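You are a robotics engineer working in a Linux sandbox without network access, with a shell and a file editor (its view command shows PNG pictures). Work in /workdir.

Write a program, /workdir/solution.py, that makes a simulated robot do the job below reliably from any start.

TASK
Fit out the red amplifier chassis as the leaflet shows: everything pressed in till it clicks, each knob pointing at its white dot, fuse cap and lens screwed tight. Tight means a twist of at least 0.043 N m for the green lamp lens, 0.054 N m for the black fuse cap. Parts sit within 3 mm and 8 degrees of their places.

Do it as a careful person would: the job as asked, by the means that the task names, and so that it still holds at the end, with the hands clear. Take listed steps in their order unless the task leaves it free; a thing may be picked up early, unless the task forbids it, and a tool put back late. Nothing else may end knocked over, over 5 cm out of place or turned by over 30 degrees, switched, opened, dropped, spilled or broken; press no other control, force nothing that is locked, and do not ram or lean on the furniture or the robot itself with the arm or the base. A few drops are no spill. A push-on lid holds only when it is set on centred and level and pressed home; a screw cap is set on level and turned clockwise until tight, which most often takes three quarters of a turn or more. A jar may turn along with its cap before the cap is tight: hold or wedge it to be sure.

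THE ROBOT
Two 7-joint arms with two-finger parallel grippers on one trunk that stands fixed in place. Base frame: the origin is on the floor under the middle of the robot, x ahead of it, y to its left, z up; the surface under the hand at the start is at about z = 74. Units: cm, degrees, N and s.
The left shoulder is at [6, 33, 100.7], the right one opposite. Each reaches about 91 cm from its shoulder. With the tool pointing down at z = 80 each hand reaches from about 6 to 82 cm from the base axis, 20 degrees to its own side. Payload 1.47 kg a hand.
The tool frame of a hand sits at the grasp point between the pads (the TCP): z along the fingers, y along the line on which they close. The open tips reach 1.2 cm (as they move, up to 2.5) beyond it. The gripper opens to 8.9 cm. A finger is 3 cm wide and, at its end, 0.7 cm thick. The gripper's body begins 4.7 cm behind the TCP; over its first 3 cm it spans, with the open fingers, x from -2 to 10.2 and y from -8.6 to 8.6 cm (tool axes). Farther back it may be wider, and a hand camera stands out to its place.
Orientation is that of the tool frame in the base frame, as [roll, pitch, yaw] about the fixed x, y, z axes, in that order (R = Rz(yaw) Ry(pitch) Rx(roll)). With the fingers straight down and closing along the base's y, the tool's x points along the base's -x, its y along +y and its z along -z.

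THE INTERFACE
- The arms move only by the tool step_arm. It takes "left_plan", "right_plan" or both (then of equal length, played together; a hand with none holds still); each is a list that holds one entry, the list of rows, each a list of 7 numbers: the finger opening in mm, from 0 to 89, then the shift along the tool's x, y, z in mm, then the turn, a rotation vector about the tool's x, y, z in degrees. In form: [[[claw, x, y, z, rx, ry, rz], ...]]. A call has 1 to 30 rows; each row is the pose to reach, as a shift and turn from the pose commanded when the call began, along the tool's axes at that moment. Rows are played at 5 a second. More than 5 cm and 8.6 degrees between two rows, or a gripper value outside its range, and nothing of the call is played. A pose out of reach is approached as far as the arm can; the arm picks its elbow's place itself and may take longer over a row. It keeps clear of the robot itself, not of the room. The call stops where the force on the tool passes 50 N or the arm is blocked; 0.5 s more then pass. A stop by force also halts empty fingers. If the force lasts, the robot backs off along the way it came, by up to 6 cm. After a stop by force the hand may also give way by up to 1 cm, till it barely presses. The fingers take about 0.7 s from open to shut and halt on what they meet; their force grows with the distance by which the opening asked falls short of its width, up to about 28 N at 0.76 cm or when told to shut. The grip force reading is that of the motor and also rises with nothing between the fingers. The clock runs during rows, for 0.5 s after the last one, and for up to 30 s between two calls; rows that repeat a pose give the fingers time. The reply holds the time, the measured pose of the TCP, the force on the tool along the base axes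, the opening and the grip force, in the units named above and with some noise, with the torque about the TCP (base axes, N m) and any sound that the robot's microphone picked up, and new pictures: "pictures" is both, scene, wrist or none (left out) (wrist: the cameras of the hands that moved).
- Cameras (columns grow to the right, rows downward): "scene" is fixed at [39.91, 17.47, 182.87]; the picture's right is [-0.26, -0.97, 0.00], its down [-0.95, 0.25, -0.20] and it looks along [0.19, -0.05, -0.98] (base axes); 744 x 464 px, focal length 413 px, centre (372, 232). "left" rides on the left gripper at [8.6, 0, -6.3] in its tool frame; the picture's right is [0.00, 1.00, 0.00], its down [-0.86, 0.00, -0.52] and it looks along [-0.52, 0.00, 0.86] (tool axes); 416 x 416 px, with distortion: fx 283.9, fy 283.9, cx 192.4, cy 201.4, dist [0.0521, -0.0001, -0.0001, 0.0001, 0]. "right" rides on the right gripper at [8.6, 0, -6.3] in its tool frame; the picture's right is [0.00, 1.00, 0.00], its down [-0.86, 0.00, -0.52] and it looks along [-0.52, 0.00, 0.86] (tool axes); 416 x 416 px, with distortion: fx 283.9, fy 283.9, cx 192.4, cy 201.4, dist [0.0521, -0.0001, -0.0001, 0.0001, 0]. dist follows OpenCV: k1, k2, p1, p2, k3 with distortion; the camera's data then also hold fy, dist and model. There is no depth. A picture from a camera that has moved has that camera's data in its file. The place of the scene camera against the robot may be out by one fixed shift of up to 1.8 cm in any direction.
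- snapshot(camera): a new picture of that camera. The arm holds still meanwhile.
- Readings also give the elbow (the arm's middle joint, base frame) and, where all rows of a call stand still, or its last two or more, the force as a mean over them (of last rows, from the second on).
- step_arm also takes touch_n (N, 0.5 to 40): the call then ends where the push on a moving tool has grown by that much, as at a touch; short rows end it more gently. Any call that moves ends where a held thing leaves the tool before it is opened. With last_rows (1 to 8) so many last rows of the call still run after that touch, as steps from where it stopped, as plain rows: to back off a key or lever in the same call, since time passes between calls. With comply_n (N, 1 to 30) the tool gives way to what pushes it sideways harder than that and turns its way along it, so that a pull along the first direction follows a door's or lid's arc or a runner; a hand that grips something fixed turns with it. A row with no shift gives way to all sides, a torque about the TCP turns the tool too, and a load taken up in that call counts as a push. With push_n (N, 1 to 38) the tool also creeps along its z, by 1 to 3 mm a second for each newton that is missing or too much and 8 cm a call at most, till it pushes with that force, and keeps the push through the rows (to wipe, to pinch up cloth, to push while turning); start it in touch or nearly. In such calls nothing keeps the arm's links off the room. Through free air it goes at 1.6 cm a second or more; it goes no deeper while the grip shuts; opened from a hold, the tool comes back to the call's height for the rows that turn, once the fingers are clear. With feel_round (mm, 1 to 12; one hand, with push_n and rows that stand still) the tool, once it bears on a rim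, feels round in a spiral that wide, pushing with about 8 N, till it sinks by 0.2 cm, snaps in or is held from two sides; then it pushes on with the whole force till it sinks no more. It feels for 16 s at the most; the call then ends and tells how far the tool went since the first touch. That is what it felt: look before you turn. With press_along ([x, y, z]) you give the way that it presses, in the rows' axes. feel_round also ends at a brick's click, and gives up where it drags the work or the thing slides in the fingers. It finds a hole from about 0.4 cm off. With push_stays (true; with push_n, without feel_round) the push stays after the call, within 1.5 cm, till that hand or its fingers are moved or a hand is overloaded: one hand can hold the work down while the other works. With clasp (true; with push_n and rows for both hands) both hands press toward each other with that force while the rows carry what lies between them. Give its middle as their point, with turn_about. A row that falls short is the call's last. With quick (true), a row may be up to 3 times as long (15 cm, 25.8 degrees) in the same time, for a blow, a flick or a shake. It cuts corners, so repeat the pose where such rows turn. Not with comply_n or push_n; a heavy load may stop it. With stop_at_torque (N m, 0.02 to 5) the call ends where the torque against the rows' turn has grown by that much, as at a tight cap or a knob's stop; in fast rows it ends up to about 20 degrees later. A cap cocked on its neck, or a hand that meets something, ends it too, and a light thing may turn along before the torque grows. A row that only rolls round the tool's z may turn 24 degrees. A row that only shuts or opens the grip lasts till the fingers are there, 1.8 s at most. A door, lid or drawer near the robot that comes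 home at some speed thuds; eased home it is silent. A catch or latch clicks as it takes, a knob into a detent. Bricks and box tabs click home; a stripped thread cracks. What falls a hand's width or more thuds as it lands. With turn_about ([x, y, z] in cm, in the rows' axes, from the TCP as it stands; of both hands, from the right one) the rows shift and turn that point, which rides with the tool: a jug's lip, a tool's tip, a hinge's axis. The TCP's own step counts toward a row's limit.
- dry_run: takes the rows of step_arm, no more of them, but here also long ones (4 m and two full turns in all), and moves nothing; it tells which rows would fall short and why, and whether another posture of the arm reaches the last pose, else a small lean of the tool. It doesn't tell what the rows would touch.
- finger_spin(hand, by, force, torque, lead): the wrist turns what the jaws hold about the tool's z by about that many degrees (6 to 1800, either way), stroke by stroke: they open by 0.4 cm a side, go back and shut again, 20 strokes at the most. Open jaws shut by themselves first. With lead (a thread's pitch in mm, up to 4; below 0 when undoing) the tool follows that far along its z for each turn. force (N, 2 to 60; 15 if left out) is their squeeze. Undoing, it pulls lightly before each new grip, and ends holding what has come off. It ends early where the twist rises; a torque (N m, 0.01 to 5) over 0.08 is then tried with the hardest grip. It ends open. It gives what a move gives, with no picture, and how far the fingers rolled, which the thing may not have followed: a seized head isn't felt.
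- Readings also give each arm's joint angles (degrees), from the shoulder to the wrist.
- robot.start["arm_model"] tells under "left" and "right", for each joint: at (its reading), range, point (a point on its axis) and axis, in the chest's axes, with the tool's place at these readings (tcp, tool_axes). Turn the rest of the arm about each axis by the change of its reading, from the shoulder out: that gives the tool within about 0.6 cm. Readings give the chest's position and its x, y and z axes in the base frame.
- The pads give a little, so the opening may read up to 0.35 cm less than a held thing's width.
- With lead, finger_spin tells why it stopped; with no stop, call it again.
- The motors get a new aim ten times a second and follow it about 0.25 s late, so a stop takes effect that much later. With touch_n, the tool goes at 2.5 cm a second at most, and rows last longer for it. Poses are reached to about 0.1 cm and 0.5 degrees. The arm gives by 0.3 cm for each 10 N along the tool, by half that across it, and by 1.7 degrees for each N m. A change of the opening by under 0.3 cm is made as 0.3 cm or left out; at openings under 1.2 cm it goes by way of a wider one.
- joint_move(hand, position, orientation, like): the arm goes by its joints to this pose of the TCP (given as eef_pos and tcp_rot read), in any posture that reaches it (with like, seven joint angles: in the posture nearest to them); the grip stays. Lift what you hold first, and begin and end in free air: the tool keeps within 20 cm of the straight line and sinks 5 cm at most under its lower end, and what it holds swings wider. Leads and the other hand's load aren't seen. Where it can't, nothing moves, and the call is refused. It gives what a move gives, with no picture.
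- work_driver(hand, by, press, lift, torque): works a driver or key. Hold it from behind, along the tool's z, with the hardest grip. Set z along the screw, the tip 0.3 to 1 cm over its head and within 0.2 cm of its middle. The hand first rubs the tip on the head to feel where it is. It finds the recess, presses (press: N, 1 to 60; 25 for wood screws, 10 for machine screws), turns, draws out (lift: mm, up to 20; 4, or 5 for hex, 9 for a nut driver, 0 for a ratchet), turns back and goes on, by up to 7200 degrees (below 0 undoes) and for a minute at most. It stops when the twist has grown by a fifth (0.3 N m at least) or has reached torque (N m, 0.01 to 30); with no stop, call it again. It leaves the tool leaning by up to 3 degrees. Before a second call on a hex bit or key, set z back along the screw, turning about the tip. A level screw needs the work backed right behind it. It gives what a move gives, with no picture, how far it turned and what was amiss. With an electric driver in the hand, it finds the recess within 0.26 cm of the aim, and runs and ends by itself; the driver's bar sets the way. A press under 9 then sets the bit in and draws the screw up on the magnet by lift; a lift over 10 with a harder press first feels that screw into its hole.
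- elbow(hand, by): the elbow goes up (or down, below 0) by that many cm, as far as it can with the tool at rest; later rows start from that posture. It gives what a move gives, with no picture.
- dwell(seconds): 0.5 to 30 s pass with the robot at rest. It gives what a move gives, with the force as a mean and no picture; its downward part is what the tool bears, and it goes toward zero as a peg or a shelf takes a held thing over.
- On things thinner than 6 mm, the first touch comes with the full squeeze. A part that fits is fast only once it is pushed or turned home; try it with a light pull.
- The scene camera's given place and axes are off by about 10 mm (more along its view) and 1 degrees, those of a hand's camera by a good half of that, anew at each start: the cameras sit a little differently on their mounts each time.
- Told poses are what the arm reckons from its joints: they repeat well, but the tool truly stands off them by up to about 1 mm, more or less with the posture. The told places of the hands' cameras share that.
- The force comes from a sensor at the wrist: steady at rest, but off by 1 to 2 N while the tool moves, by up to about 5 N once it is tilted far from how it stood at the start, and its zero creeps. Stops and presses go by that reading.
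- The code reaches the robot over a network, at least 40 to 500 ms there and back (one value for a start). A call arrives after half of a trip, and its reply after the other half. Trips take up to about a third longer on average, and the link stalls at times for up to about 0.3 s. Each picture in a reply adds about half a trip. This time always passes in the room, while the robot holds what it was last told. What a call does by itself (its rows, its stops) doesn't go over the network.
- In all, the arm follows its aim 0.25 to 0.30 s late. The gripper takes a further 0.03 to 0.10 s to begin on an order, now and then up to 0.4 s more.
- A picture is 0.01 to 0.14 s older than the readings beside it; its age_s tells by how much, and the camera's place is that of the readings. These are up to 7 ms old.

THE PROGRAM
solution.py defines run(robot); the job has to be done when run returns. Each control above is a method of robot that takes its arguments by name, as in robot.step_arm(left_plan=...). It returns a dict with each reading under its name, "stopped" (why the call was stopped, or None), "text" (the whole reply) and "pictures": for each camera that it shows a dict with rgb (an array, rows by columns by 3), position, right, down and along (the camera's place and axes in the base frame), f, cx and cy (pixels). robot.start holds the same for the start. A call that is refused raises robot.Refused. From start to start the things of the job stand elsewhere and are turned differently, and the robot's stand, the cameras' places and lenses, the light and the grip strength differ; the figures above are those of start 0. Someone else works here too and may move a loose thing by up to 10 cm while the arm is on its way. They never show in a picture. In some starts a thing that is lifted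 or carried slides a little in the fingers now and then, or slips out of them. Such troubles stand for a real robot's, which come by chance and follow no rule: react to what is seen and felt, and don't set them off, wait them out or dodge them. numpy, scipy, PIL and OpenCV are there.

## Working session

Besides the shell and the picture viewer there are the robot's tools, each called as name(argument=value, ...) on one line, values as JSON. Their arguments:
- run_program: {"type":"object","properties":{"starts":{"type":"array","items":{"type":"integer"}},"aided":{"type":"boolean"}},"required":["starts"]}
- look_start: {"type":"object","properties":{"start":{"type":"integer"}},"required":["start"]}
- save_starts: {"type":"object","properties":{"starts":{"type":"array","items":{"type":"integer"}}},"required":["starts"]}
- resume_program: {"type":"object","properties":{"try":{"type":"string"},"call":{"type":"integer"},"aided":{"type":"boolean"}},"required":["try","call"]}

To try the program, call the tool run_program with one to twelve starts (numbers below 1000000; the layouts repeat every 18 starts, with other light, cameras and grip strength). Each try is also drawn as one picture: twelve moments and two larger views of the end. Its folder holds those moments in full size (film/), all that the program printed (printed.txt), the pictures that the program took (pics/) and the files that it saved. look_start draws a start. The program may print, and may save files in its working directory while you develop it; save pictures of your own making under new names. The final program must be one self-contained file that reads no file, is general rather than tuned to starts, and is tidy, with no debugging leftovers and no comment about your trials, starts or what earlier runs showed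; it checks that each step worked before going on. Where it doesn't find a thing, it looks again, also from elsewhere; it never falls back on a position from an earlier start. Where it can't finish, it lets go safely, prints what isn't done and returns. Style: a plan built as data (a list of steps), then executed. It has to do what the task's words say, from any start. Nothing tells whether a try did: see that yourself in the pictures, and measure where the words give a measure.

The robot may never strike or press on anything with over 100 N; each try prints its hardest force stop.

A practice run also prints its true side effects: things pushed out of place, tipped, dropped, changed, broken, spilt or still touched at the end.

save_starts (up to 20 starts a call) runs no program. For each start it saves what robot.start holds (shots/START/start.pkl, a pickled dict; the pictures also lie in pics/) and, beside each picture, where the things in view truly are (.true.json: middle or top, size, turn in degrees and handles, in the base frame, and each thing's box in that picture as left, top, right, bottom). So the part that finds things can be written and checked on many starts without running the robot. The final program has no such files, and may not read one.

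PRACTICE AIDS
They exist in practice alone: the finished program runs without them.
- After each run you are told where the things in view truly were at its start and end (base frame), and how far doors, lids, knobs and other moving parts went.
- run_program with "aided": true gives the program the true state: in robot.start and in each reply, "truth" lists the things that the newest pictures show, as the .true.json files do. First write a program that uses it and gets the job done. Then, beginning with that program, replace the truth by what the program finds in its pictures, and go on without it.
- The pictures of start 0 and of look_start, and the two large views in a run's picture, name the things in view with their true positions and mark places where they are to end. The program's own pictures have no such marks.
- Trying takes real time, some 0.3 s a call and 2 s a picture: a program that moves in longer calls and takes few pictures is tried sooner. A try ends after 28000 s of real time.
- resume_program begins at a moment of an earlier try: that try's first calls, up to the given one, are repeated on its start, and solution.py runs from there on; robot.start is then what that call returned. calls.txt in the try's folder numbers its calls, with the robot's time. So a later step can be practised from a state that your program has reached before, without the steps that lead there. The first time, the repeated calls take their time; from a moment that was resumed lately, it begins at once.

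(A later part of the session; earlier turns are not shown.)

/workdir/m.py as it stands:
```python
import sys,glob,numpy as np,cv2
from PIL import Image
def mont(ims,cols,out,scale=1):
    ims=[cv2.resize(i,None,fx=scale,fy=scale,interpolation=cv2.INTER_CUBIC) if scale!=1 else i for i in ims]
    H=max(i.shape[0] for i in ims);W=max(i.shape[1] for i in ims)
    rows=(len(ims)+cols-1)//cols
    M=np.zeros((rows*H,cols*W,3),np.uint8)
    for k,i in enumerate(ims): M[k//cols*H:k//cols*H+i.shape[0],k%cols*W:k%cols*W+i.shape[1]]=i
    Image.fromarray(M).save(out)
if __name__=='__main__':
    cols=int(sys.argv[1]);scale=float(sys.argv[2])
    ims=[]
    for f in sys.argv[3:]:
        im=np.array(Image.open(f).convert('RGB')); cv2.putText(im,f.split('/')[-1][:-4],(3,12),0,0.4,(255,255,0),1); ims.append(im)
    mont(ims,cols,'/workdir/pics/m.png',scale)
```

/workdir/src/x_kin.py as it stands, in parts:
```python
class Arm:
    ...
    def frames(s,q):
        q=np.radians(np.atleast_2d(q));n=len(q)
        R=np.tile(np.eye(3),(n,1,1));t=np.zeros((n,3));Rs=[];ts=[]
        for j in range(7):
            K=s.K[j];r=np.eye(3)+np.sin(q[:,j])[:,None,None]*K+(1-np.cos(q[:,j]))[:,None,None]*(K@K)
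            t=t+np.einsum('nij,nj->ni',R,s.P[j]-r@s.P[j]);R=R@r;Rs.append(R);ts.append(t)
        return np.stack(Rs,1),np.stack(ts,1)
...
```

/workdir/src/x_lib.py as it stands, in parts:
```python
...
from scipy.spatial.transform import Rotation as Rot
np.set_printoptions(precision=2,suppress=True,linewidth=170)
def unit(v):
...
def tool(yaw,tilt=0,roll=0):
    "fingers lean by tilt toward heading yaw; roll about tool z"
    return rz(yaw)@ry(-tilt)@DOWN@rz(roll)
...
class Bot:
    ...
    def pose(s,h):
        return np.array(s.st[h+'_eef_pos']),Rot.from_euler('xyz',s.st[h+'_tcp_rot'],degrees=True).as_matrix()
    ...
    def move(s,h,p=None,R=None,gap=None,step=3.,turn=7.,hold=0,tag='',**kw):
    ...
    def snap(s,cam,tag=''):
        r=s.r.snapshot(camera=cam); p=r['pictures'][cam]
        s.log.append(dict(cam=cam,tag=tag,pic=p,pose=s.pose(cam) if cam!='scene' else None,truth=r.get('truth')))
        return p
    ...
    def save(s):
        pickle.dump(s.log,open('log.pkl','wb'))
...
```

View /workdir/pics/m.png

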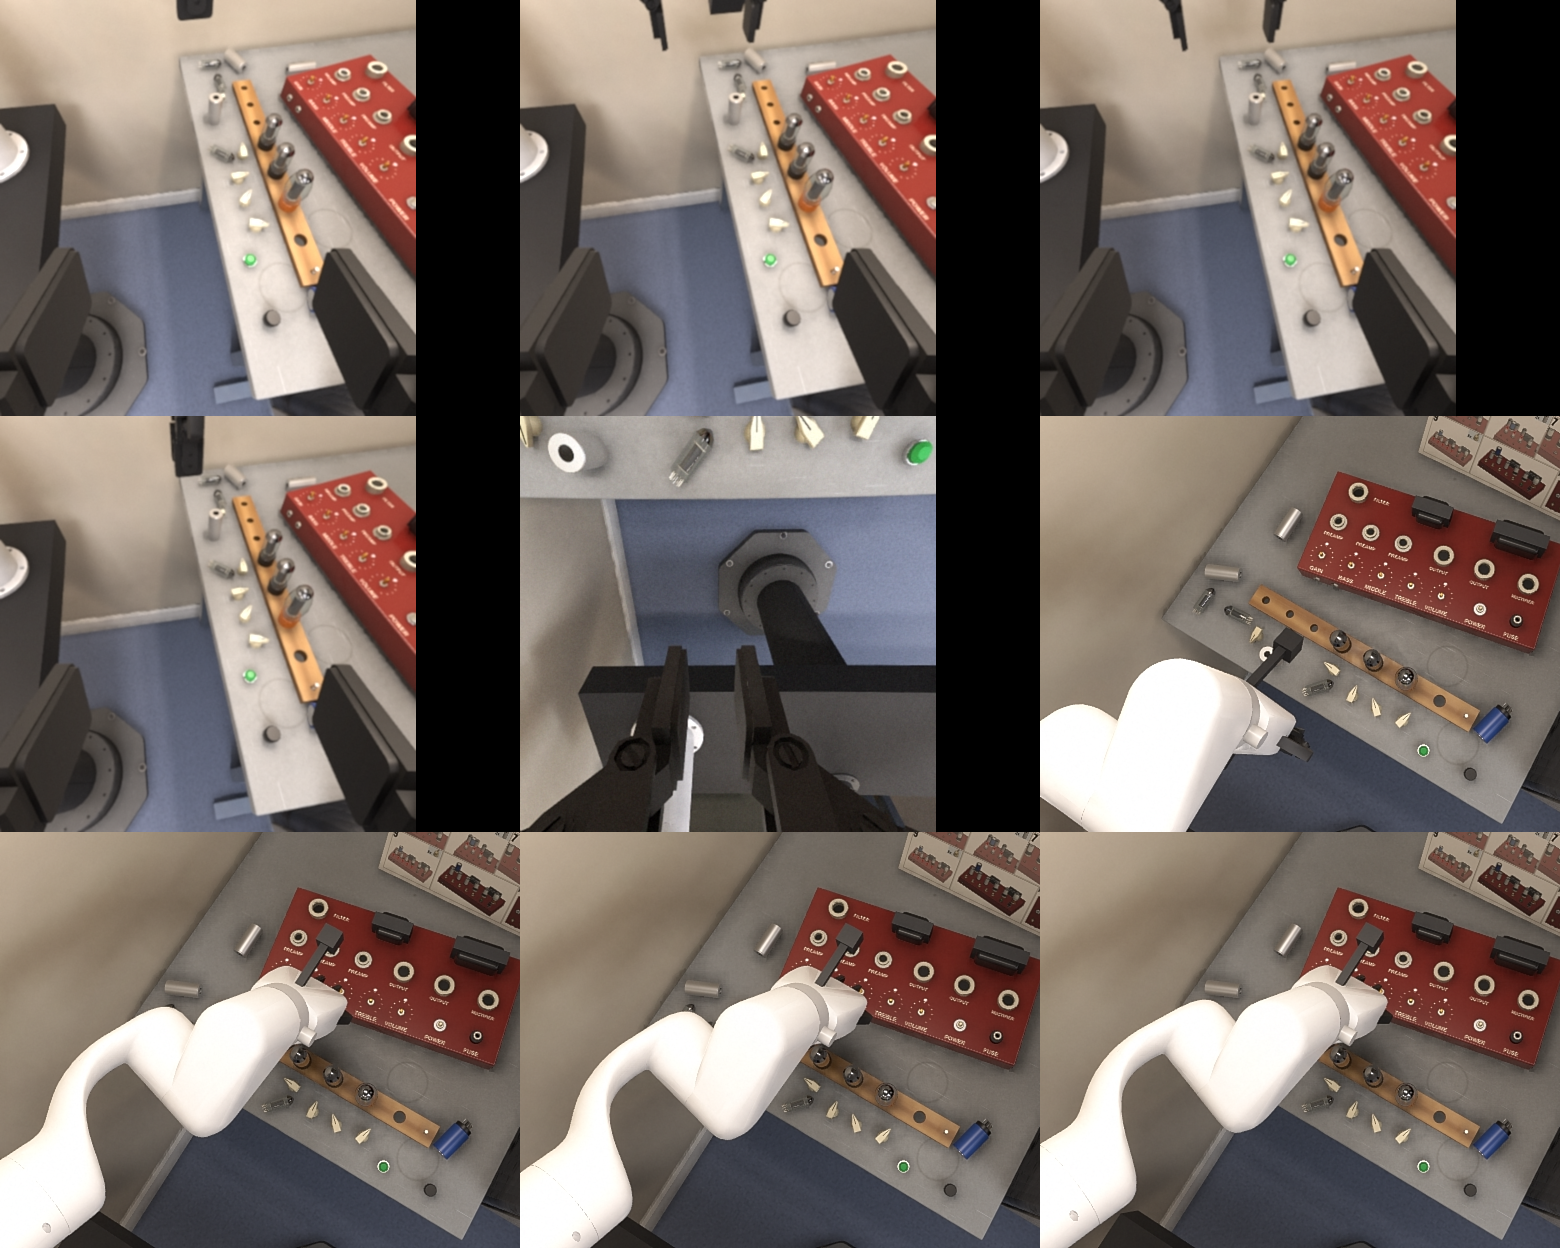

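```bash
cd /workdir; python3 - <<'E'
s=open('src/x_lib.py').read()
s=s.replace("np.set_printoptions(","import builtins\n_LOG=open('log.txt','w')\ndef print(*a): builtins.print(*a,file=_LOG,flush=True)\nnp.set_printoptions(")
s=s.replace("truth=r.get('truth'))","truth=r.get('truth'),q={h:s.st[h+'_joint angles'] for h in('left','right')},poses={h:s.pose(h) for h in('left','right')})")
open('src/x_lib.py','w').write(s)
E
cat > src/e2.py <<'E'
def run(robot):
    b=Bot(robot); b.arm={h:Arm(robot.start,h) for h in('left','right')}
    def mv(h,p,R): b.move(h,p,R)
    mv('right',[32,-12,112],tool(0))
    mv('left',[38,25,100],tool(0))
    mv('right',[32,-12,112],tool(0,0,100))
    mv('right',[32,-12,112],tool(0,0,180))
    mv('right',[32,-8,115],tool(60,60,180))
    mv('right',[33,-4,116],tool(85,100,180))
    for r in (0,90,180,270):
        mv('left',[38,25,100],tool(0,0,r))
        b.snap('right');b.snap('scene')
    mv('left',[38,25,100],tool(0,0,180))
    b.move('left',gap=20,hold=3)
    mv('left',[38,25,100],tool(0,0,90));b.snap('right')
    mv('left',[38,25,100],tool(0,0,180))
    mv('left',[55,25,100],tool(0,40,180))
    mv('right',[26,-12,116],tool(90,110,180));b.snap('right');b.snap('scene')
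    b.save()
E
cat src/x_lib.py src/x_kin.py src/e2.py > solution.py
```

```text
(no output)
```

run_program(starts=[10])

```text
start 10: the program ran to its end; ended at 44 s after 27 calls; force stops 0; side effects: none; picture: runs/005_start10/film.png
truly, at the start (base frame, cm): red amplifier chassis middle [82.1, 17.4, 79.5], turned -90.0 degrees; white cartridge fuse middle [62.5, -3.0, 75.6], turned -90.0 degrees; small preamp valve middle [52.0, 34.1, 75.0], turned 67.0 degrees; silver shielding can middle [58.9, 44.5, 75.3], turned 123.0 degrees; small preamp valve middle [51.8, 48.3, 75.0], turned 69.0 degrees; silver shielding can middle [64.0, 44.7, 75.3], turned -67.0 degrees; small preamp valve middle [51.6, 19.4, 75.0], turned 75.0 degrees; silver shielding can middle [57.4, 38.7, 75.3], turned -141.0 degrees; black-based output valve middle [62.5, 22.0, 78.8], turned -90.0 degrees; black-based output valve middle [69.5, -11.4, 75.6], turned -152.0 degrees; tan-based rectifier valve middle [62.5, 8.8, 79.7], turned -90.0 degrees; blue filter capacitor middle [59.7, -10.0, 75.7], turned 35.0 degrees; cream pointer knob middle [54.7, 27.9, 75.0], turned -68.0 degrees; cream pointer knob middle [55.5, 21.4, 75.0], turned -109.0 degrees; cream pointer knob middle [55.2, 16.3, 75.0], turned -89.0 degrees; cream pointer knob middle [54.0, 9.9, 75.0], turned -66.0 degrees
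truly, at the end (base frame, cm): red amplifier chassis middle [82.1, 17.4, 79.5], turned -90.0 degrees; white cartridge fuse middle [62.5, -3.0, 75.6], turned -90.0 degrees; small preamp valve middle [52.0, 34.1, 75.0], turned 67.0 degrees; silver shielding can middle [58.9, 44.5, 75.3], turned 123.0 degrees; small preamp valve middle [51.8, 48.3, 75.0], turned 69.0 degrees; silver shielding can middle [64.0, 44.7, 75.3], turned -67.0 degrees; small preamp valve middle [51.6, 19.4, 75.0], turned 75.0 degrees; silver shielding can middle [57.4, 38.7, 75.3], turned -141.0 degrees; black-based output valve middle [62.5, 22.0, 78.8], turned -90.0 degrees; black-based output valve middle [69.5, -11.4, 75.6], turned -152.0 degrees; tan-based rectifier valve middle [62.5, 8.8, 79.7], turned -90.0 degrees; blue filter capacitor middle [59.7, -10.0, 75.7], turned 35.0 degrees; cream pointer knob middle [54.7, 27.9, 75.0], turned -68.0 degrees; cream pointer knob middle [55.5, 21.4, 75.0], turned -109.0 degrees; cream pointer knob middle [55.2, 16.3, 75.0], turned -89.0 degrees; cream pointer knob middle [54.0, 9.9, 75.0], turned -66.0 degrees
```

```bash
cd /workdir; python3 - <<'E'
import sys; sys.path.insert(0,'src')
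from m import *
import pickle
L=pickle.load(open('runs/005_start10/log.pkl','rb'))
def proj(p,X):
    d=np.atleast_2d(X)-p['position'];x=np.c_[d@p['right'],d@p['down']]/(d@p['along'])[:,None]
    if 'dist' in p: x=x*(1+p['dist'][0]*(x**2).sum(1,keepdims=True))
    return x*p['f']+[p['cx'],p['cy']]
ims=[]
for e in L:
    if e['cam']!='right': continue
    im=cv2.resize(e['pic']['rgb'],None,fx=1.25,fy=1.25,interpolation=cv2.INTER_CUBIC);p,R=e['poses']['left']
    for x in range(-10,21,5):
        for z in range(-25,6,5):
            u=proj(e['pic'],p+R@[x,0,z])[0]*1.25 if abs((R[:,1]@e['pic']['along']))>0.7 else proj(e['pic'],p+R@[0,x-5,z])[0]*1.25
            cv2.circle(im,tuple(map(int,u)),1+(x==0 and z==0),(255,0,0),-1)
    ims.append(im)
mont(ims,3,'pics/m.png')
E
```

```text
(no output)
```

View /workdir/pics/m.png

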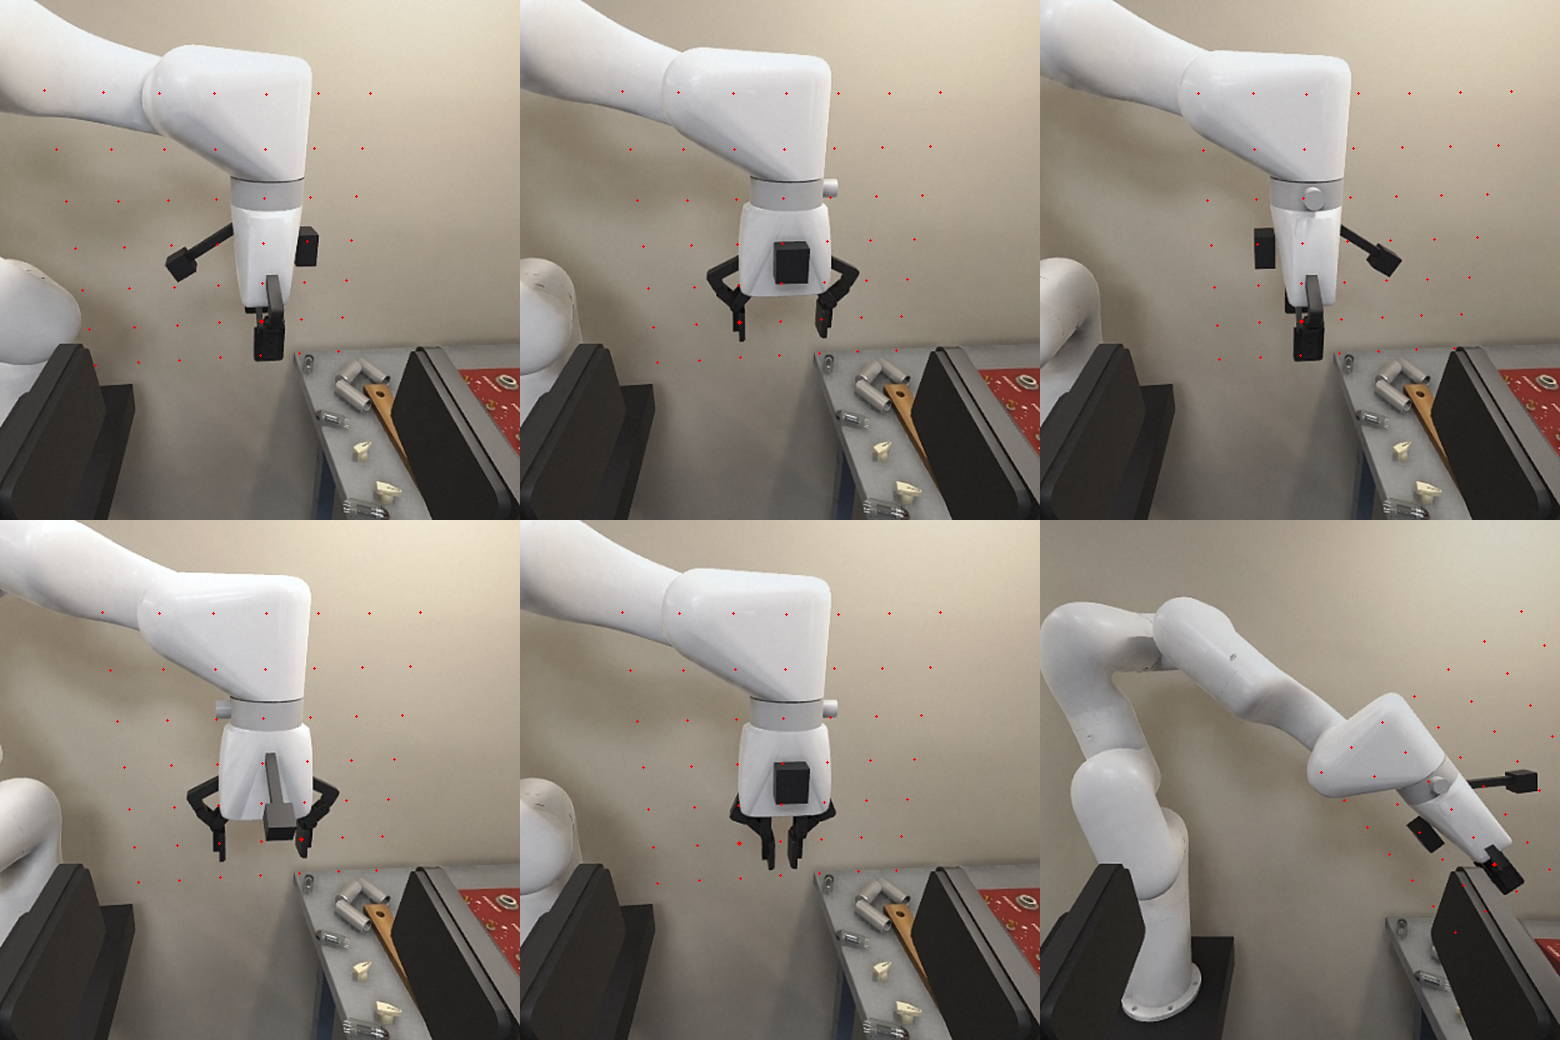

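```bash
cd /workdir; cat > ov.py <<'E'
import sys; sys.path.insert(0,'src')
import os; os.chdir('/tmp'); exec(open('/workdir/src/x_lib.py').read()); exec(open('/workdir/src/x_kin.py').read()); os.chdir('/workdir'); del print
from m import *
def proj(p,X):
    d=np.atleast_2d(X)-p['position'];x=np.c_[d@p['right'],d@p['down']]/(d@p['along'])[:,None]
    if 'dist' in p: x=x*(1+p['dist'][0]*(x**2).sum(1,keepdims=True))
    return x*p['f']+[p['cx'],p['cy']],d@p['along']
S=np.array([(1,0,-4,0,6.5),(1,0,-5,7,5.5),(1,0,-2,14,5),(1,0,0,19,5),(2,0,0,21,5),(2,3,3,26,5),(2,5.25,4,29.3,5.5),
(3,5.25,-4,29.3,5),(3,2,-5,36,4.5),(3,-2.5,-2,42,4.5),(3,-2.5,0,46,4.2),(4,-2.5,0,50,4),(4,-2.5,3,56,3.5),(4,-2.5,4.5,63.5,4),(5,-2.5,-1,63.5,4.7),(5,-10.1,0,63.5,4.3),(5,-10.1,0,68,4.2),(6,-10.1,0,72,4.2)])
exec(sys.argv[1] if len(sys.argv)>1 else '')
def draw(pic,arms,qs,sc=1.25):
    im=cv2.resize(pic['rgb'],None,fx=sc,fy=sc)
    for h in qs:
        a=arms[h];R,t=a.frames(qs[h]);l=S[:,0].astype(int)
        X=np.einsum('nab,nb->na',R[0,l],S[:,1:4]+a.P[0])+t[0,l]
        u,z=proj(pic,X)
        for k in range(len(S)):
            if z[k]>8: cv2.circle(im,tuple(map(int,u[k]*sc)),int(S[k,4]*pic['f']/z[k]*sc),[(0,0,0),(255,0,0),(0,160,0),(0,0,255),(255,0,255),(0,160,160),(200,100,0)][l[k]],1)
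    return im
ims=[]
for i in (14,1,4):
    s=pickle.load(open(f'shots/{i}/start.pkl','rb'));arms={h:Arm(s,h) for h in('left','right')}
    ims.append(draw(s['pictures']['scene'],arms,{h:s[h+'_joint angles'] for h in arms},1))
L=pickle.load(open('runs/005_start10/log.pkl','rb'))
ims.append(draw(L[-1]['pic'],arms,L[-1]['q'],1))
ims.append(draw(L[-2]['pic'],arms,{'left':L[-2]['q']['left']},1.11))
ims.append(draw(L[0]['pic'],arms,{'left':L[0]['q']['left']},1.11))
mont(ims,2,'pics/m.png')
E
python3 ov.py
```

```text
(no output)
```

View /workdir/pics/m.png

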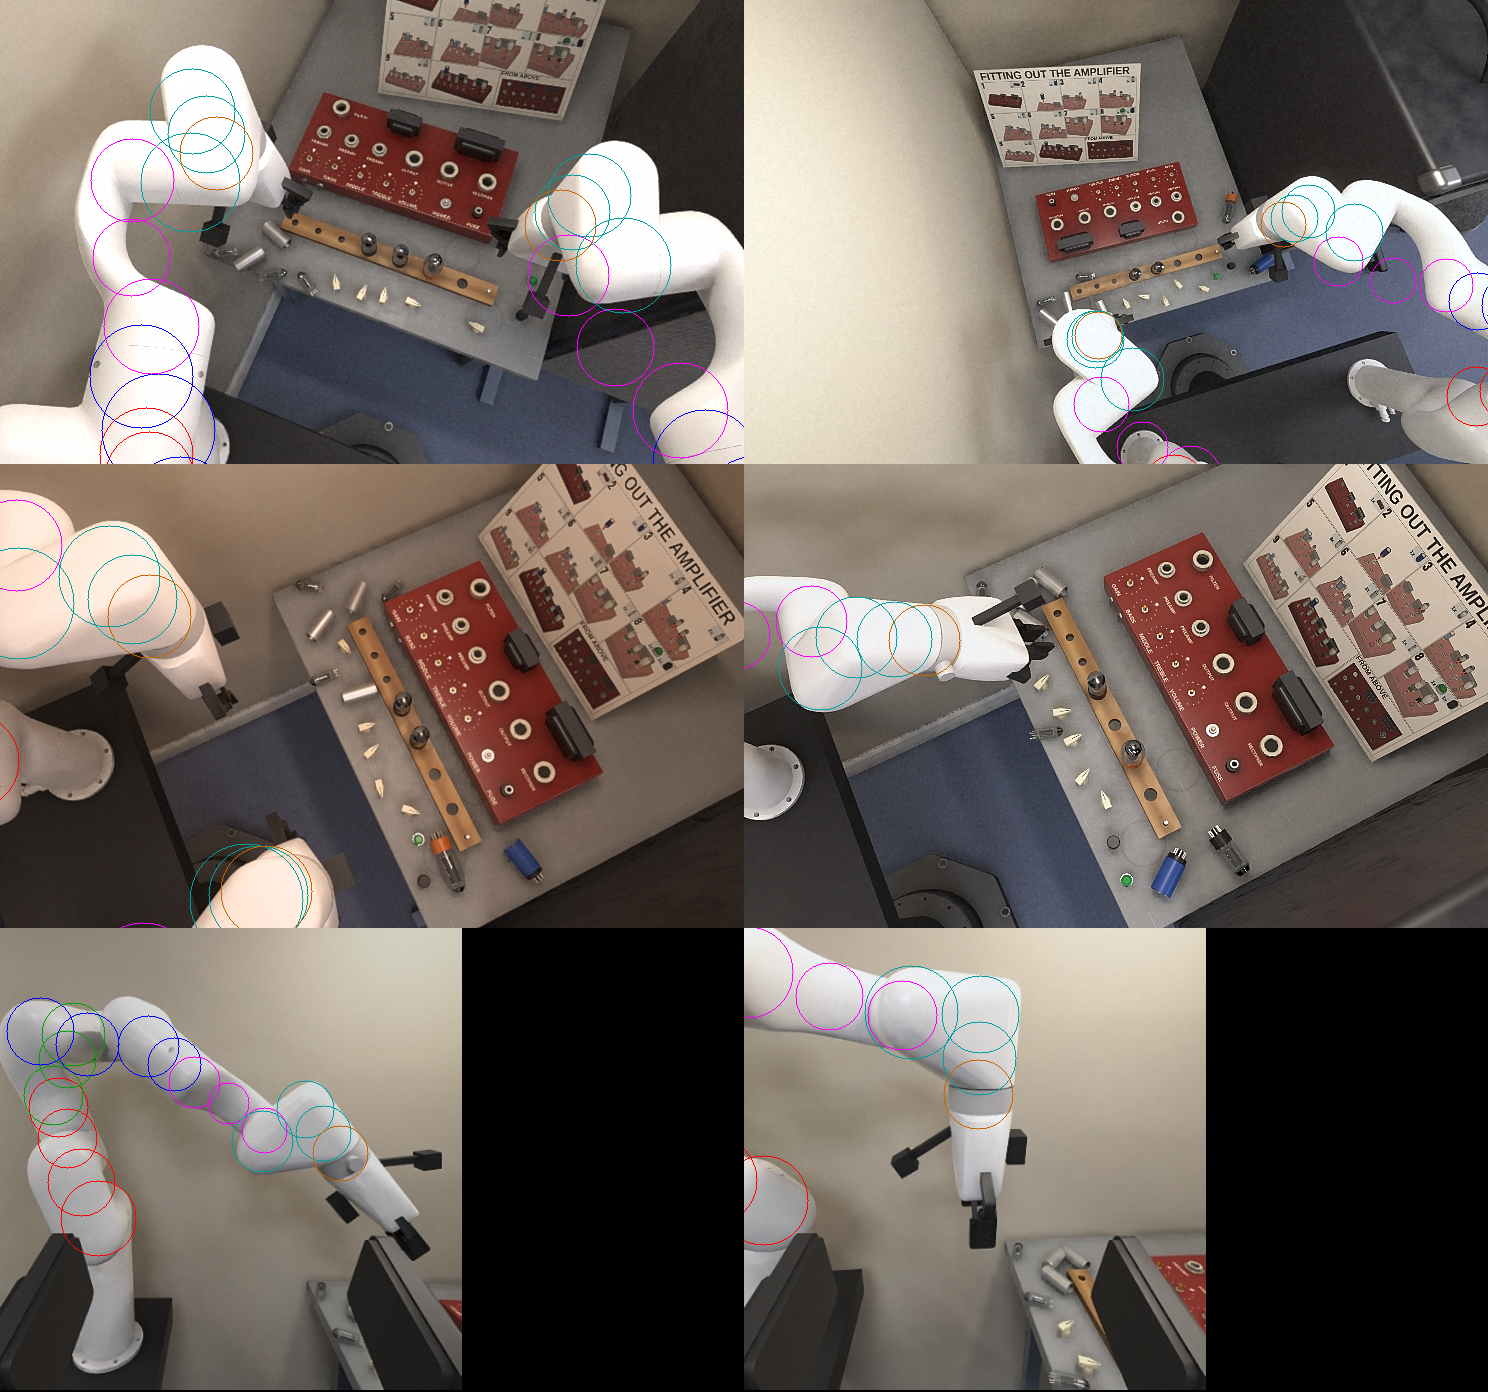

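```bash
cd /workdir; cat > src/a_head.py <<'E'
"""Fits out the amplifier chassis as its leaflet shows. Lengths are in cm, angles in degrees."""
import cv2
import numpy as np
from scipy import ndimage
from scipy.optimize import least_squares
from scipy.spatial.transform import Rotation

HANDS = ("left", "right")
X, Y, Z = np.eye(3)


class Trouble(Exception):
    """A step did not go as planned."""


# ---------------------------------------------------------------- geometry

def unit(v):
    v = np.asarray(v, float)
    return v / np.linalg.norm(v, axis=-1, keepdims=True)


def turn(axis, degrees):
    return Rotation.from_rotvec(np.asarray(axis, float) * degrees, degrees=True).as_matrix()


def rotvec(R):
    return Rotation.from_matrix(R).as_rotvec(degrees=True)


def pose(p=(0, 0, 0), R=None):
    T = np.eye(4)
    T[:3, 3] = p
    if R is not None:
        T[:3, :3] = R
    return T


def inverse(T):
    return pose(-T[:3, :3].T @ T[:3, 3], T[:3, :3].T)


def apply(T, points):
    return np.asarray(points, float) @ T[:3, :3].T + T[:3, 3]


def shifted(T, d):
    return pose(T[:3, 3] + d, T[:3, :3])


def between(A, B, t):
    """The pose at the fraction t of the straight way from A to B."""
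    w = rotvec(A[:3, :3].T @ B[:3, :3])
    return pose(A[:3, 3] + t * (B[:3, 3] - A[:3, 3]), A[:3, :3] @ turn(w, t))


def apart(A, B):
    """Distance and angle between two poses."""
    return np.linalg.norm(A[:3, 3] - B[:3, 3]), np.linalg.norm(rotvec(A[:3, :3].T @ B[:3, :3]))


def along(p, axis):
    """A pose at p with its z along the axis and its y level."""
    z = unit(axis)
    y = Y if abs(z[2]) > 0.9 else unit(np.cross(Z, z))
    x = unit(np.cross(y, z))
    return pose(p, np.c_[x, np.cross(z, x), z])


def heading(v):
    return np.degrees(np.arctan2(v[1], v[0]))


def level(degrees):
    return np.array([np.cos(np.radians(degrees)), np.sin(np.radians(degrees)), 0.0])


def wrap(degrees):
    return (degrees + 180.0) % 360.0 - 180.0


def pointing(yaw, lean=0.0, roll=0.0):
    """Tool axes: fingers down, leant toward the heading yaw, camera ahead of them at roll 0."""
    return turn(Z, yaw) @ turn(Y, -lean) @ np.diag([1.0, -1.0, -1.0]) @ turn(Z, roll)

E
cat > src/b_robot.py <<'E'

# ---------------------------------------------------------------- the robot's body

# Spheres round the left arm with all joints at zero: link, offset from the shoulder, radius.
ARM_SPHERES = np.array([
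    (1, 0, -3, 9, 6.5), (1, 0, -1, 16, 5.5), (2, 1, 1, 23, 5.5), (2, 5.3, 4, 29.3, 5.5),
    (3, 5.3, -4, 29.3, 5.5), (3, 1, -3, 35, 5.5), (3, -2.5, -1, 41, 5.3), (3, -2.5, 0, 46, 4.6),
    (4, -2.5, 0, 49, 4.4), (4, -2.5, 3.5, 52.5, 3.3), (4, -2.5, 6, 56, 3.0), (4, -2.5, 6.5, 60, 3.2),
    (4, -2.5, 5.5, 63.5, 4.1), (5, -2.5, -1.5, 63.5, 4.9), (5, -2.5, 2, 63.5, 4.4),
    (5, -10.1, 0, 62.3, 4.8), (5, -7.5, 0, 66.5, 4.4), (5, -10.1, 0, 68, 4.3)])
CAMERA_IN_TOOL = pose((8.6, 0, -6.3), np.c_[Y, unit((-0.8562, 0, -0.5166)), unit((-0.5166, 0, 0.8562))])
PAD_LENGTH = 3.8


def tip_reach(gap):
    """How far the finger tips stand beyond the TCP at this opening."""
    return np.sqrt(5.5 ** 2 - (gap / 2 - 0.9) ** 2) - 3.0


def hand_spheres(gap):
    """Spheres (x, y, z, radius) that fill the gripper and its camera, in tool axes."""
    tip, half = tip_reach(gap), gap / 2
    swing = np.arcsin((half - 0.9) / 5.5) + 0.3
    out = []
    for s in (-1, 1):
        for back, r in ((0.35, 0.35), (0.95, 0.4), (1.7, 0.5), (2.5, 0.52), (3.3, 0.55)):
            out += [(x * (1.55 - r), s * (half + r), tip - back, r) for x in (-1, -0.33, 0.33, 1)]
        out += [(x, s * (half + 1.1), tip - 4.5, 0.8) for x in (-0.8, 0.8)]
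        out += [(x, s * (half / 2 + 1.5), tip / 2 - 6.0, 0.8) for x in (-0.8, 0.8)]
        out += [(0, s * (half + 2.5), tip - 6.0, 1.0),
                (0, s * (3.5 + 5.3 * np.sin(swing)), -9.06 + 5.3 * np.cos(swing), 0.9)]
    out += [(x, y, -5.6, 1.0) for x in (-1.1, 1.1) for y in np.linspace(-4, 4, 6)]
    for z, r in ((-7.3, 2.5), (-10, 3.0), (-12.7, 3.5)):
        out += [(0, y * (5.2 - r), z, r) for y in (-1, 0, 1)]
    out += [(0, 0, -16.5, 4.2), (0, 4.6, -16.3, 1.5), (0, -4.6, -16.3, 1.5),
            (9.3, 0, -7.4, 2.2), (7, 0, -9.2, 0.9), (5, 0, -10.6, 0.9)]
    out += [(-5.1, y, z, 1.6) for y in (-0.9, 0.9) for z in (-8.3, -10.3)]
    return np.array(out)


class Arm:
    """Kinematics of one arm; every method takes a batch of postures."""

    def __init__(self, start, side):
        model = start["arm_model"][side]
        points, axes = np.array(model["point"], float), unit(model["axis"])
        tool = pose(model["tcp"], np.array(model["tool_axes"], float).T)
        for j, angle in enumerate(model["at"]):
            R = turn(axes[j], -angle)
            back = pose(points[j] - R @ points[j], R)
            points[j + 1:], axes[j + 1:] = apply(back, points[j + 1:]), axes[j + 1:] @ R.T
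            tool = back @ tool
        chest = np.array(start["chest position"], float)
        self.points, self.axes = points + chest, np.round(axes)
        self.tool = pose(tool[:3, 3] + chest, np.round(tool[:3, :3]))
        self.shoulder = self.points[0]
        self.mirror = 1 if side == "left" else -1
        self.low, self.high = (np.array(model["range"], float) + [6, -6]).T
        self.low[3] = 24.0
        self.link = ARM_SPHERES[:, 0].astype(int)
        self.centres = ARM_SPHERES[:, 1:4] * [1, self.mirror, 1] + self.shoulder
        self.cross = np.array([np.cross(np.eye(3), a) for a in self.axes])

    def frames(self, q):
        q = np.radians(np.atleast_2d(q))[..., None, None]
        step = np.tile(np.eye(4), (len(q), 7, 1, 1))
        step[..., :3, :3] += np.sin(q) * self.cross + (1 - np.cos(q)) * (self.cross @ self.cross)
        step[..., :3, 3] = self.points - (step[..., :3, :3] @ self.points[..., None])[..., 0]
        for j in range(1, 7):
            step[:, j] = step[:, j - 1] @ step[:, j]
        return step

    def forward(self, q):
        return self.frames(q)[:, 6] @ self.tool

    def spheres(self, q):
        """Centres of the arm's spheres, and the tool's poses."""
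        F = self.frames(q)
        L = F[:, self.link]
        return (L[..., :3, :3] @ self.centres[..., None])[..., 0] + L[..., :3, 3], F[:, 6] @ self.tool

    def solve(self, q, target, rounds=40):
        """Postures near q that put the tool at the target(s), and whether each got there."""
        q = np.array(np.atleast_2d(q), float)
        target = np.broadcast_to(target, (len(q), 4, 4))
        miss = np.full(len(q), np.inf)
        live = np.arange(len(q))
        for _ in range(rounds):
            F = self.frames(q[live])
            T, goal = F[:, 6] @ self.tool, target[live]
            spin = Rotation.from_matrix(goal[:, :3, :3] @ T[:, :3, :3].transpose(0, 2, 1)).as_rotvec()
            error = np.c_[goal[:, :3, 3] - T[:, :3, 3], 20 * spin]
            miss[live] = np.linalg.norm(error, axis=1)
            going = miss[live] > 0.01
            if not going.any():
                break
            live, F, T, error = live[going], F[going], T[going], error[going]
            axes = (F[..., :3, :3] @ self.axes[..., None])[..., 0]
            points = (F[..., :3, :3] @ self.points[..., None])[..., 0] + F[..., :3, 3]
            J = np.concatenate([np.cross(axes, T[:, None, :3, 3] - points), 20 * axes], 2)
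            error *= np.minimum(1, 12 / miss[live])[:, None]
            change = J @ np.linalg.solve(J.transpose(0, 2, 1) @ J + 0.4 * np.eye(6), error[..., None])
            q[live] = np.clip(q[live] + np.degrees(change[..., 0]), self.low, self.high)
        return q, miss < 0.05

    def follow(self, q, poses):
        """The postures that rows through these poses lead to, and whether all were reached."""
        q = np.atleast_2d(q)
        way, fine = [], np.ones(len(q), bool)
        for T in poses:
            nxt, reached = self.solve(q, T, 12)
            fine &= reached & (np.abs(nxt - q).max(1) < 25)
            q = nxt
            way.append(q)
        return np.stack(way, 1), fine

    def seeds(self, target):
        """Elbow-up postures to start from, with the wrist bent either way."""
        wrist = target[:3, 3] - 24.7 * target[:3, 2] - self.shoulder
        base = -self.mirror * heading(wrist)
        reach = np.clip(np.linalg.norm(wrist), 25, 64)
        lift, bend = np.interp(reach, [25, 45, 64], [-40, 5, 60]), np.interp(reach, [25, 45, 64], [140, 110, 40])
        return np.array([(base + a, lift, -1.3 * a, bend, j5, j6, j7)
                         for a in (-30, 0, 30) for j5, j6 in ((0, 50), (0, -40), (-110, 40), (110, 40))
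                         for j7 in (-90, 90)])

    def within_reach(self, targets):
        """A quick test that leaves out poses which no posture can reach."""
        z = targets[:, :3, 2]
        d = targets[:, :3, 3] - 24.67 * z - self.shoulder
        axial = (d * z).sum(1)
        radial = np.sqrt(np.maximum((d * d).sum(1) - axial ** 2, 0))
        return np.hypot(radial - 7.6, axial) < 64.6


# ---------------------------------------------------------------- obstacles

class Solids:
    """Boxes (pose, half sizes) and cylinders (pose of the middle, radius, half length)."""

    def __init__(self, boxes=(), cylinders=()):
        self.boxes, self.cylinders = list(boxes), list(cylinders)

    def __add__(self, other):
        return Solids(self.boxes + other.boxes, self.cylinders + other.cylinders)

    def clearance(self, centres, radii):
        """The least gap between the solids and each of a batch of sphere sets."""
        least = np.full(centres.shape[0], 50.0)
        centres = centres.astype(np.float32)
        middle = centres.mean(1)
        span = np.linalg.norm(centres - middle[:, None], axis=2).max(1) + radii.max()
        for T, *size in self.boxes + self.cylinders:
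            near = np.flatnonzero(self.distance(middle, T, size) - span < np.minimum(least, 4.0))
            if len(near):
                gaps = (self.distance(centres[near], T, size) - radii).min(1)
                least[near] = np.minimum(least[near], gaps)
        return np.minimum(least, 4.0)

    @staticmethod
    def distance(points, T, size):
        local = (points - T[:3, 3].astype(np.float32)) @ T[:3, :3].astype(np.float32)
        x, y, z = np.abs(local[..., 0]), np.abs(local[..., 1]), np.abs(local[..., 2])
        if len(size) == 1:
            out = [x - float(size[0][0]), y - float(size[0][1]), z - float(size[0][2])]
        else:
            out = [np.hypot(x, y) - float(size[0]), z - float(size[1])]
        outside = np.sqrt(sum(np.maximum(o, 0) ** 2 for o in out))
        return outside + np.minimum(np.maximum.reduce(out), 0)


def box(low, high, frame=np.eye(4)):
    low, high = np.array(low, float), np.array(high, float)
    return frame @ pose((low + high) / 2), (high - low) / 2


def cylinder(frame, radius, bottom, top):
    return frame @ pose((0, 0, (bottom + top) / 2)), radius, (top - bottom) / 2


def carried(poses, spheres):
    """Centres of spheres given in tool axes, for a batch of tool poses."""
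    return spheres[:, :3] @ poses[:, :3, :3].transpose(0, 2, 1) + poses[:, None, :3, 3]

E
cat > src/x_hand.py <<'E'
import pickle, builtins, time, json
_LOG=open('log.txt','w')
def log(*a): builtins.print(*a,file=_LOG,flush=True)
np.set_printoptions(precision=2,suppress=True,linewidth=170)
class Bot:
    def __init__(s,robot):
        s.r=robot; s.st=robot.start; s.arm={h:Arm(robot.start,h) for h in HANDS}
        s.cmd={h:s.pose(h) for h in HANDS}; s.gap={h:min(8.9,s.st[h+'_finger_gap']) for h in HANDS}
        s.log=[]; s.rng=np.random.default_rng(0); s.truth={}; s.load={h:np.zeros((0,4)) for h in HANDS}
    def pose(s,h): return pose(s.st[h+'_eef_pos'],Rotation.from_euler('xyz',s.st[h+'_tcp_rot'],degrees=True).as_matrix())
    def q(s,h): return np.array(s.st[h+'_joint angles'])
    def note(s,h,tag=''):
        st=s.st
        extra=[l for l in st['text'].split('\n') if not l.startswith(('left_','right_','chest','clock','left joints allow','right joints allow','stop'))]
        log(tag,'t',st['clock'],h[0],st[h+'_eef_pos'],'F',st[h+'_wrist_force'],'T',st[h+'_ft_torque'],'gap',st[h+'_finger_gap'],st[h+'_grasp_force'],(st['stopped'] or '')[:110],extra or '')
    def line(s,h,T=None,gap=None,step=2.5,deg=7.,hold=0,tag='',**kw):
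        A=s.cmd[h]; T=A if T is None else T
        gap=s.gap[h] if gap is None else gap; s.gap[h]=gap
        while True:
            A=s.cmd[h]; D=inverse(A)@T; d=D[:3,3]; w=rotvec(D[:3,:3])
            n=max(1,int(np.ceil(max(np.linalg.norm(d)/step,np.linalg.norm(w)/deg)))); m=min(n,30-hold)
            rows=[[float(gap*10),*map(float,10*d*k/n),*map(float,w*k/n)] for k in range(1,m+1)]
            if m==n: rows+=[rows[-1]]*hold
            s.st=s.r.step_arm(**{h+'_plan':[rows]},**kw)
            s.cmd[h]=between(A,T,m/n)
            if s.st['stopped'] or apart(s.pose(h),s.cmd[h])[0]>1.5 or 'push_n' in kw:
                s.cmd[h]=s.pose(h); s.note(h,tag+'!'); return False
            if m==n: break
        s.note(h,tag); return True
    def free(s,h,q,solids,gap=None):
        c,T=s.arm[h].spheres(q); hs=np.r_[hand_spheres(gap or s.gap[h]),s.load[h]]
        o='left' if h=='right' else 'right'; oc,oT=s.arm[o].spheres(s.q(o))
        oc=np.r_[oc[0],apply(oT[0],[(0,0,-1),(0,0,-9),(9,0,-7)])]; orad=np.r_[ARM_SPHERES[:,4],6,9,3]
        hc=carried(T,hs); al=np.concatenate([c,hc[:,::6]],1); ar=np.r_[ARM_SPHERES[:,4],hs[::6,3]]
        other=(np.linalg.norm(al[:,:,None]-oc,axis=3)-ar[:,None]-orad).min((1,2))-3
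        return np.minimum(np.minimum(solids.clearance(c,ARM_SPHERES[:,4])-0.7,solids.clearance(hc,hs[:,3])),other)
    def postures(s,h,T,solids,margin=0.5):
        a=s.arm[h]; q,ok=a.solve(np.r_[a.seeds(T),[s.q(h)]],T,60); q=q[ok]
        if not len(q): return q,np.zeros(0)
        c=s.free(h,q,solids); q,c=q[c>margin],c[c>margin]
        cost=np.abs(q-s.q(h)).sum(1)/200-np.minimum(c,3)*0.5+np.abs(q[:,[2,4,6]]).max(1)/100+np.abs(q[:,2])/100
        o=np.argsort(cost); return q[o],cost[o]
    def route(s,h,goal,solids):
        a=s.arm[h]; q0=s.q(h); need=min(1.0,s.free(h,np.array([q0,goal]),solids).min()-0.15)
        def ok(p,q):
            n=int(np.abs(p-q).max()/2)+2; return s.free(h,np.linspace(p,q,n),solids).min()>=need
        if ok(q0,goal): return [goal]
        trees=[([q0],[-1]),([goal],[-1])]
        lo=np.maximum(np.minimum(q0,goal)-45,a.low); hi=np.minimum(np.maximum(q0,goal)+45,a.high)
        for it in range(1500):
            A,B=trees[it%2],trees[1-it%2]; r=s.rng.uniform(lo,hi)
            i=int(np.argmin(np.linalg.norm(np.array(A[0])-r,axis=1))); d=r-A[0][i]; new=A[0][i]+d*min(1,25/np.abs(d).max())
            if not ok(A[0][i],new): continue
            A[0].append(new);A[1].append(i)
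            j=int(np.argmin(np.linalg.norm(np.array(B[0])-new,axis=1)))
            if ok(new,B[0][j]):
                def back(t,i):
                    o=[]
                    while i>=0: o.append(t[0][i]); i=t[1][i]
                    return o
                way=back(A,len(A[0])-1)[::-1]+back(B,j)
                if it%2: way=way[::-1]
                out=[];i=0
                while i<len(way)-1:
                    j=next(j for j in range(len(way)-1,i,-1) if j==i+1 or ok(way[i],way[j])); out.append(way[j]); i=j
                return out
        raise Trouble('no route')
    def goq(s,h,q,solids):
        for w in s.route(h,q,solids):
            q0=s.q(h); n=int(np.ceil(np.abs(w-q0).max()/100))
            for k in range(1,n+1):
                v=q0+(w-q0)*k/n; T=s.arm[h].forward(v)[0]
                s.st=s.r.joint_move(hand=h,position=T[:3,3].tolist(),orientation=Rotation.from_matrix(T[:3,:3]).as_euler('xyz',degrees=True).tolist(),like=v.tolist())
                s.cmd[h]=T; s.note(h,'jm'); 
                if np.abs(s.q(h)-v).max()>3: log('   posture off',s.q(h),v)
                if s.st['stopped']: raise Trouble('stopped')
    def goto(s,h,T,solids,margin=0.5):
        q,c=s.postures(h,T,solids,margin)
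        if not len(q): log('no posture',T[:3,3],T[:3,2]); return False
        s.goq(h,q[0],solids); return True
    def snap(s,cam,tag=''):
        r=s.r.snapshot(camera=cam); p=r['pictures'][cam]; s.last=r
        s.log.append(dict(cam=cam,tag=tag,pic=p,truth=r.get('truth'),q={h:s.q(h) for h in HANDS},poses={h:s.pose(h) for h in HANDS}))
        return r.get('truth')
    def view(s,h,target,dist,cam_yaw,cam_lean,solids,tag='',rolls=(0,30,-30,60,-60,90,-90,180)):
        for r in rolls:
            C=pose((0,0,0),pointing(cam_yaw,cam_lean,r+90)); C[:3,3]=np.array(target)-dist*C[:3,2]
            if s.goto(h,C@inverse(CAMERA_IN_TOOL),solids,1.0): return s.snap(h,tag) or True
    def save(s): pickle.dump(s.log,open('log.pkl','wb'))
def things(t,key): return [x for x in t if key in x['name']]
def room(t):
    f=np.array(things(t,'cartridge')[0]['centre'])*[1,1,0]+[0,0,74]; F=pose(f)
    c=things(t,'chassis')[0]; C=pose(c['centre'][:2]+[74],turn(Z,c['yaw']))
    S=Solids([box((-11.5,-13.5,-4),(76,56.5,0),F),box((-90,57,-74),(90,90,150),F),box((-13,-90,-74),(90,-13.5,70),F),box((-2,-2,0),(2,45,2),F),
      box((-22,-10,0),(22,10,5.7),C),box((-5,5,0),(20,10,11),C),box((36,-14,0),(76,57,30),F)])
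    return F,C,S
E
cat > src/e3.py <<'E'
def run(robot):
  b=Bot(robot); t=robot.start['truth']; F,C,S0=room(t); f=F[:3,3]
  S=S0+Solids([box((-11.5,-13.5,0),(14,56.5,9),F)])
  try:
    b.goto('right',pose((25,-25,108),pointing(30,0,0)),S)
    b.goto('left',pose((45,25,105),pointing(0,20,0)),S)
    for x in (-15,-5,5,15):
        b.view('left',apply(C,(x,-2,4.5)),17,0,10,S,'ch')
    b.view('left',apply(C,(0,0,4.5)),34,0,10,S,'ch')
    b.view('left',apply(C,(12,-4,5)),16,-20,55,S,'ch')
    b.view('left',apply(C,(-12,-4,5)),16,0,55,S,'ch')
    b.view('left',apply(C,(0,-4,5)),16,0,55,S,'ch')
    S1=S0+Solids([box((-3,-3,0),(3,30,9),F),box((-11.5,-13.5,0),(14,56.5,4),F)])
    for p,yaw,lean in (((46,24,75),0,10),((46,13,75),0,10),((48,40,75),0,10),((47,-9,75),-60,25),((60,-13,75),-40,30),((44,-14,75),-60,35),((52.5,-5,76),-40,55),((52.5,17,78),-20,60)):
        b.view('left',p,15,yaw,lean,S1,'part')
    # touch the wall
    b.goto('left',pose((50,40,100),pointing(90,50,0)),S)
    b.line('left',gap=0.0,hold=3)
    b.line('left',shifted(b.cmd['left'],(0,14,0)),touch_n=4,tag='wall');log(apply(b.pose('left'),(1.5,0,2.45)),apply(b.pose('left'),(0,0,0)))
    b.line('left',shifted(b.cmd['left'],(0,-8,0)))
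    for p in ((62,-10,90),(50,-10,100),(60,-10,120)):
        b.goto('left',pose(p,pointing(-90,60,0)),S)
        b.line('left',shifted(b.cmd['left'],(0,-16,0)),touch_n=4,tag='cab');log(apply(b.pose('left'),(1.5,0,2.45)))
        b.line('left',shifted(b.cmd['left'],(0,10,0)))
    b.line('left',gap=8.9,hold=3)
    b.view('left',(48,-23,100),45,-90,85,S,'cab')
    b.view('left',(48,-23,85),40,-70,70,S,'cab')
  finally: b.save()
E
cat src/a_head.py src/b_robot.py src/x_hand.py src/e3.py > solution.py; cat > /tmp/t.py <<'E'
import os; os.chdir('/tmp')
exec(open('/workdir/solution.py').read())
s=pickle.load(open('/workdir/shots/0/start.pkl','rb'))
class R: start=s
b=Bot(R); t=json.load(open('/workdir/shots/0/pics/000_scene.true.json'))['things']; F,C,S=room(t)
C0=pose((0,0,0),pointing(0,31,90)); print((C0@inverse(CAMERA_IN_TOOL))[:3,:3])
for h in HANDS: print(b.arm[h].forward(b.q(h))[0]-b.pose(h), b.free(h,b.q(h),S))
t0=time.time(); print(b.postures('left',pose((75,20,90),pointing(0,30,0)),S),time.time()-t0)
E
python3 /tmp/t.py
```

```text
[[ 0.47  0.    0.88]
 [ 0.   -1.    0.  ]
 [ 0.88  0.   -0.47]]
[[ 0.   -0.   -0.   -0.04]
 [-0.    0.    0.   -0.  ]
 [ 0.    0.    0.   -0.02]
 [ 0.    0.    0.    0.  ]] [3.3]
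[[-0.   -0.   -0.   -0.02]
 [-0.    0.   -0.    0.07]
 [ 0.   -0.   -0.   -0.  ]
 [ 0.    0.    0.    0.  ]] [1.74]
(array([[  8.08,  31.78,   3.57,  96.18, -18.21,  23.51,  25.51],
       [  5.61,  31.93,   6.41,  95.99, -21.21,  23.95,  27.44],
       [ 21.67,  32.19, -11.79,  96.71,  -0.93,  22.32,  14.05],
       [ 21.79,  32.2 , -11.92,  96.71,  -0.77,  22.32,  13.95],
       [ -9.88,  34.67,  25.1 ,  94.39, -39.67,  28.36,  38.67],
       [-13.39,  35.83,  29.65,  93.94, -43.91,  29.85,  41.01],
       [ 32.23,  34.12, -23.8 ,  96.4 ,  13.83,  23.  ,   4.23],
       [ 37.06,  35.59, -29.51,  96.01,  21.07,  23.92,  -0.49],
       [ 42.28,  37.76, -35.98,  95.37,  29.36,  25.51,  -5.71],
       [ 43.41,  38.32, -37.45,  95.2 ,  31.24,  25.95,  -6.85],
       [ 47.48,  40.69, -42.93,  94.54,  38.19,  27.89, -10.96]]), array([0.78, 0.8 , 0.87, 0.87, 0.98, 1.06, 1.18, 1.4 , 1.66, 1.72, 2.09])) 0.01805257797241211
```

run_program(starts=[0], aided=true)

```text
start 0: the program ran to its end; ended at 88 s after 43 calls; force stops 0; side effects: none; picture: runs/006_start0/film.png
truly, at the start (base frame, cm): red amplifier chassis middle [75.2, 15.8, 79.5], turned -95.0 degrees; white cartridge fuse middle [52.5, -8.0, 75.6], turned -90.0 degrees; small preamp valve middle [63.6, 14.8, 75.0], turned -90.0 degrees; silver shielding can middle [50.0, 42.4, 75.3], turned 128.0 degrees; small preamp valve middle [44.4, 27.0, 75.0], turned -178.0 degrees; silver shielding can middle [42.4, 21.0, 75.3], turned -83.0 degrees; small preamp valve middle [45.4, 44.9, 75.0], turned -167.0 degrees; silver shielding can middle [57.3, 39.9, 75.3], turned 111.0 degrees; black-based output valve middle [52.5, 17.0, 78.8], turned -90.0 degrees; black-based output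 valve middle [46.9, -8.9, 75.5], turned 138.0 degrees; tan-based rectifier valve middle [60.1, -15.1, 75.8], turned -113.0 degrees; blue filter capacitor middle [52.5, -2.8, 78.1], turned -90.0 degrees; cream pointer knob middle [46.8, 22.5, 75.0], turned -161.0 degrees; cream pointer knob middle [45.8, 14.8, 75.0], turned -97.0 degrees; cream pointer knob middle [45.0, 10.2, 75.0], turned -77.0 degrees; cream pointer knob middle [45.1, 5.4, 75.0], turned -72.0 degrees
truly, at the end (base frame, cm): red amplifier chassis middle [75.2, 15.8, 79.5], turned -95.0 degrees; white cartridge fuse middle [52.5, -8.0, 75.6], turned -90.0 degrees; small preamp valve middle [63.6, 14.8, 75.0], turned -90.0 degrees; silver shielding can middle [50.0, 42.4, 75.3], turned 128.0 degrees; small preamp valve middle [44.4, 27.0, 75.0], turned -178.0 degrees; silver shielding can middle [42.4, 21.0, 75.3], turned -83.0 degrees; small preamp valve middle [45.4, 44.9, 75.0], turned -167.0 degrees; silver shielding can middle [57.3, 39.9, 75.3], turned 111.0 degrees; black-based output valve middle [52.5, 17.0, 78.8], turned -90.0 degrees; black-based output valve middle [46.9, -8.9, 75.5], turned 138.0 degrees; tan-based rectifier valve middle [60.1, -15.1, 75.8], turned -113.0 degrees; blue filter capacitor middle [52.5, -2.8, 78.1], turned -90.0 degrees; cream pointer knob middle [46.8, 22.5, 75.0], turned -161.0 degrees; cream pointer knob middle [45.8, 14.8, 75.0], turned -97.0 degrees; cream pointer knob middle [45.0, 10.2, 75.0], turned -77.0 degrees; cream pointer knob middle [45.1, 5.4, 75.0], turned -72.0 degrees
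```

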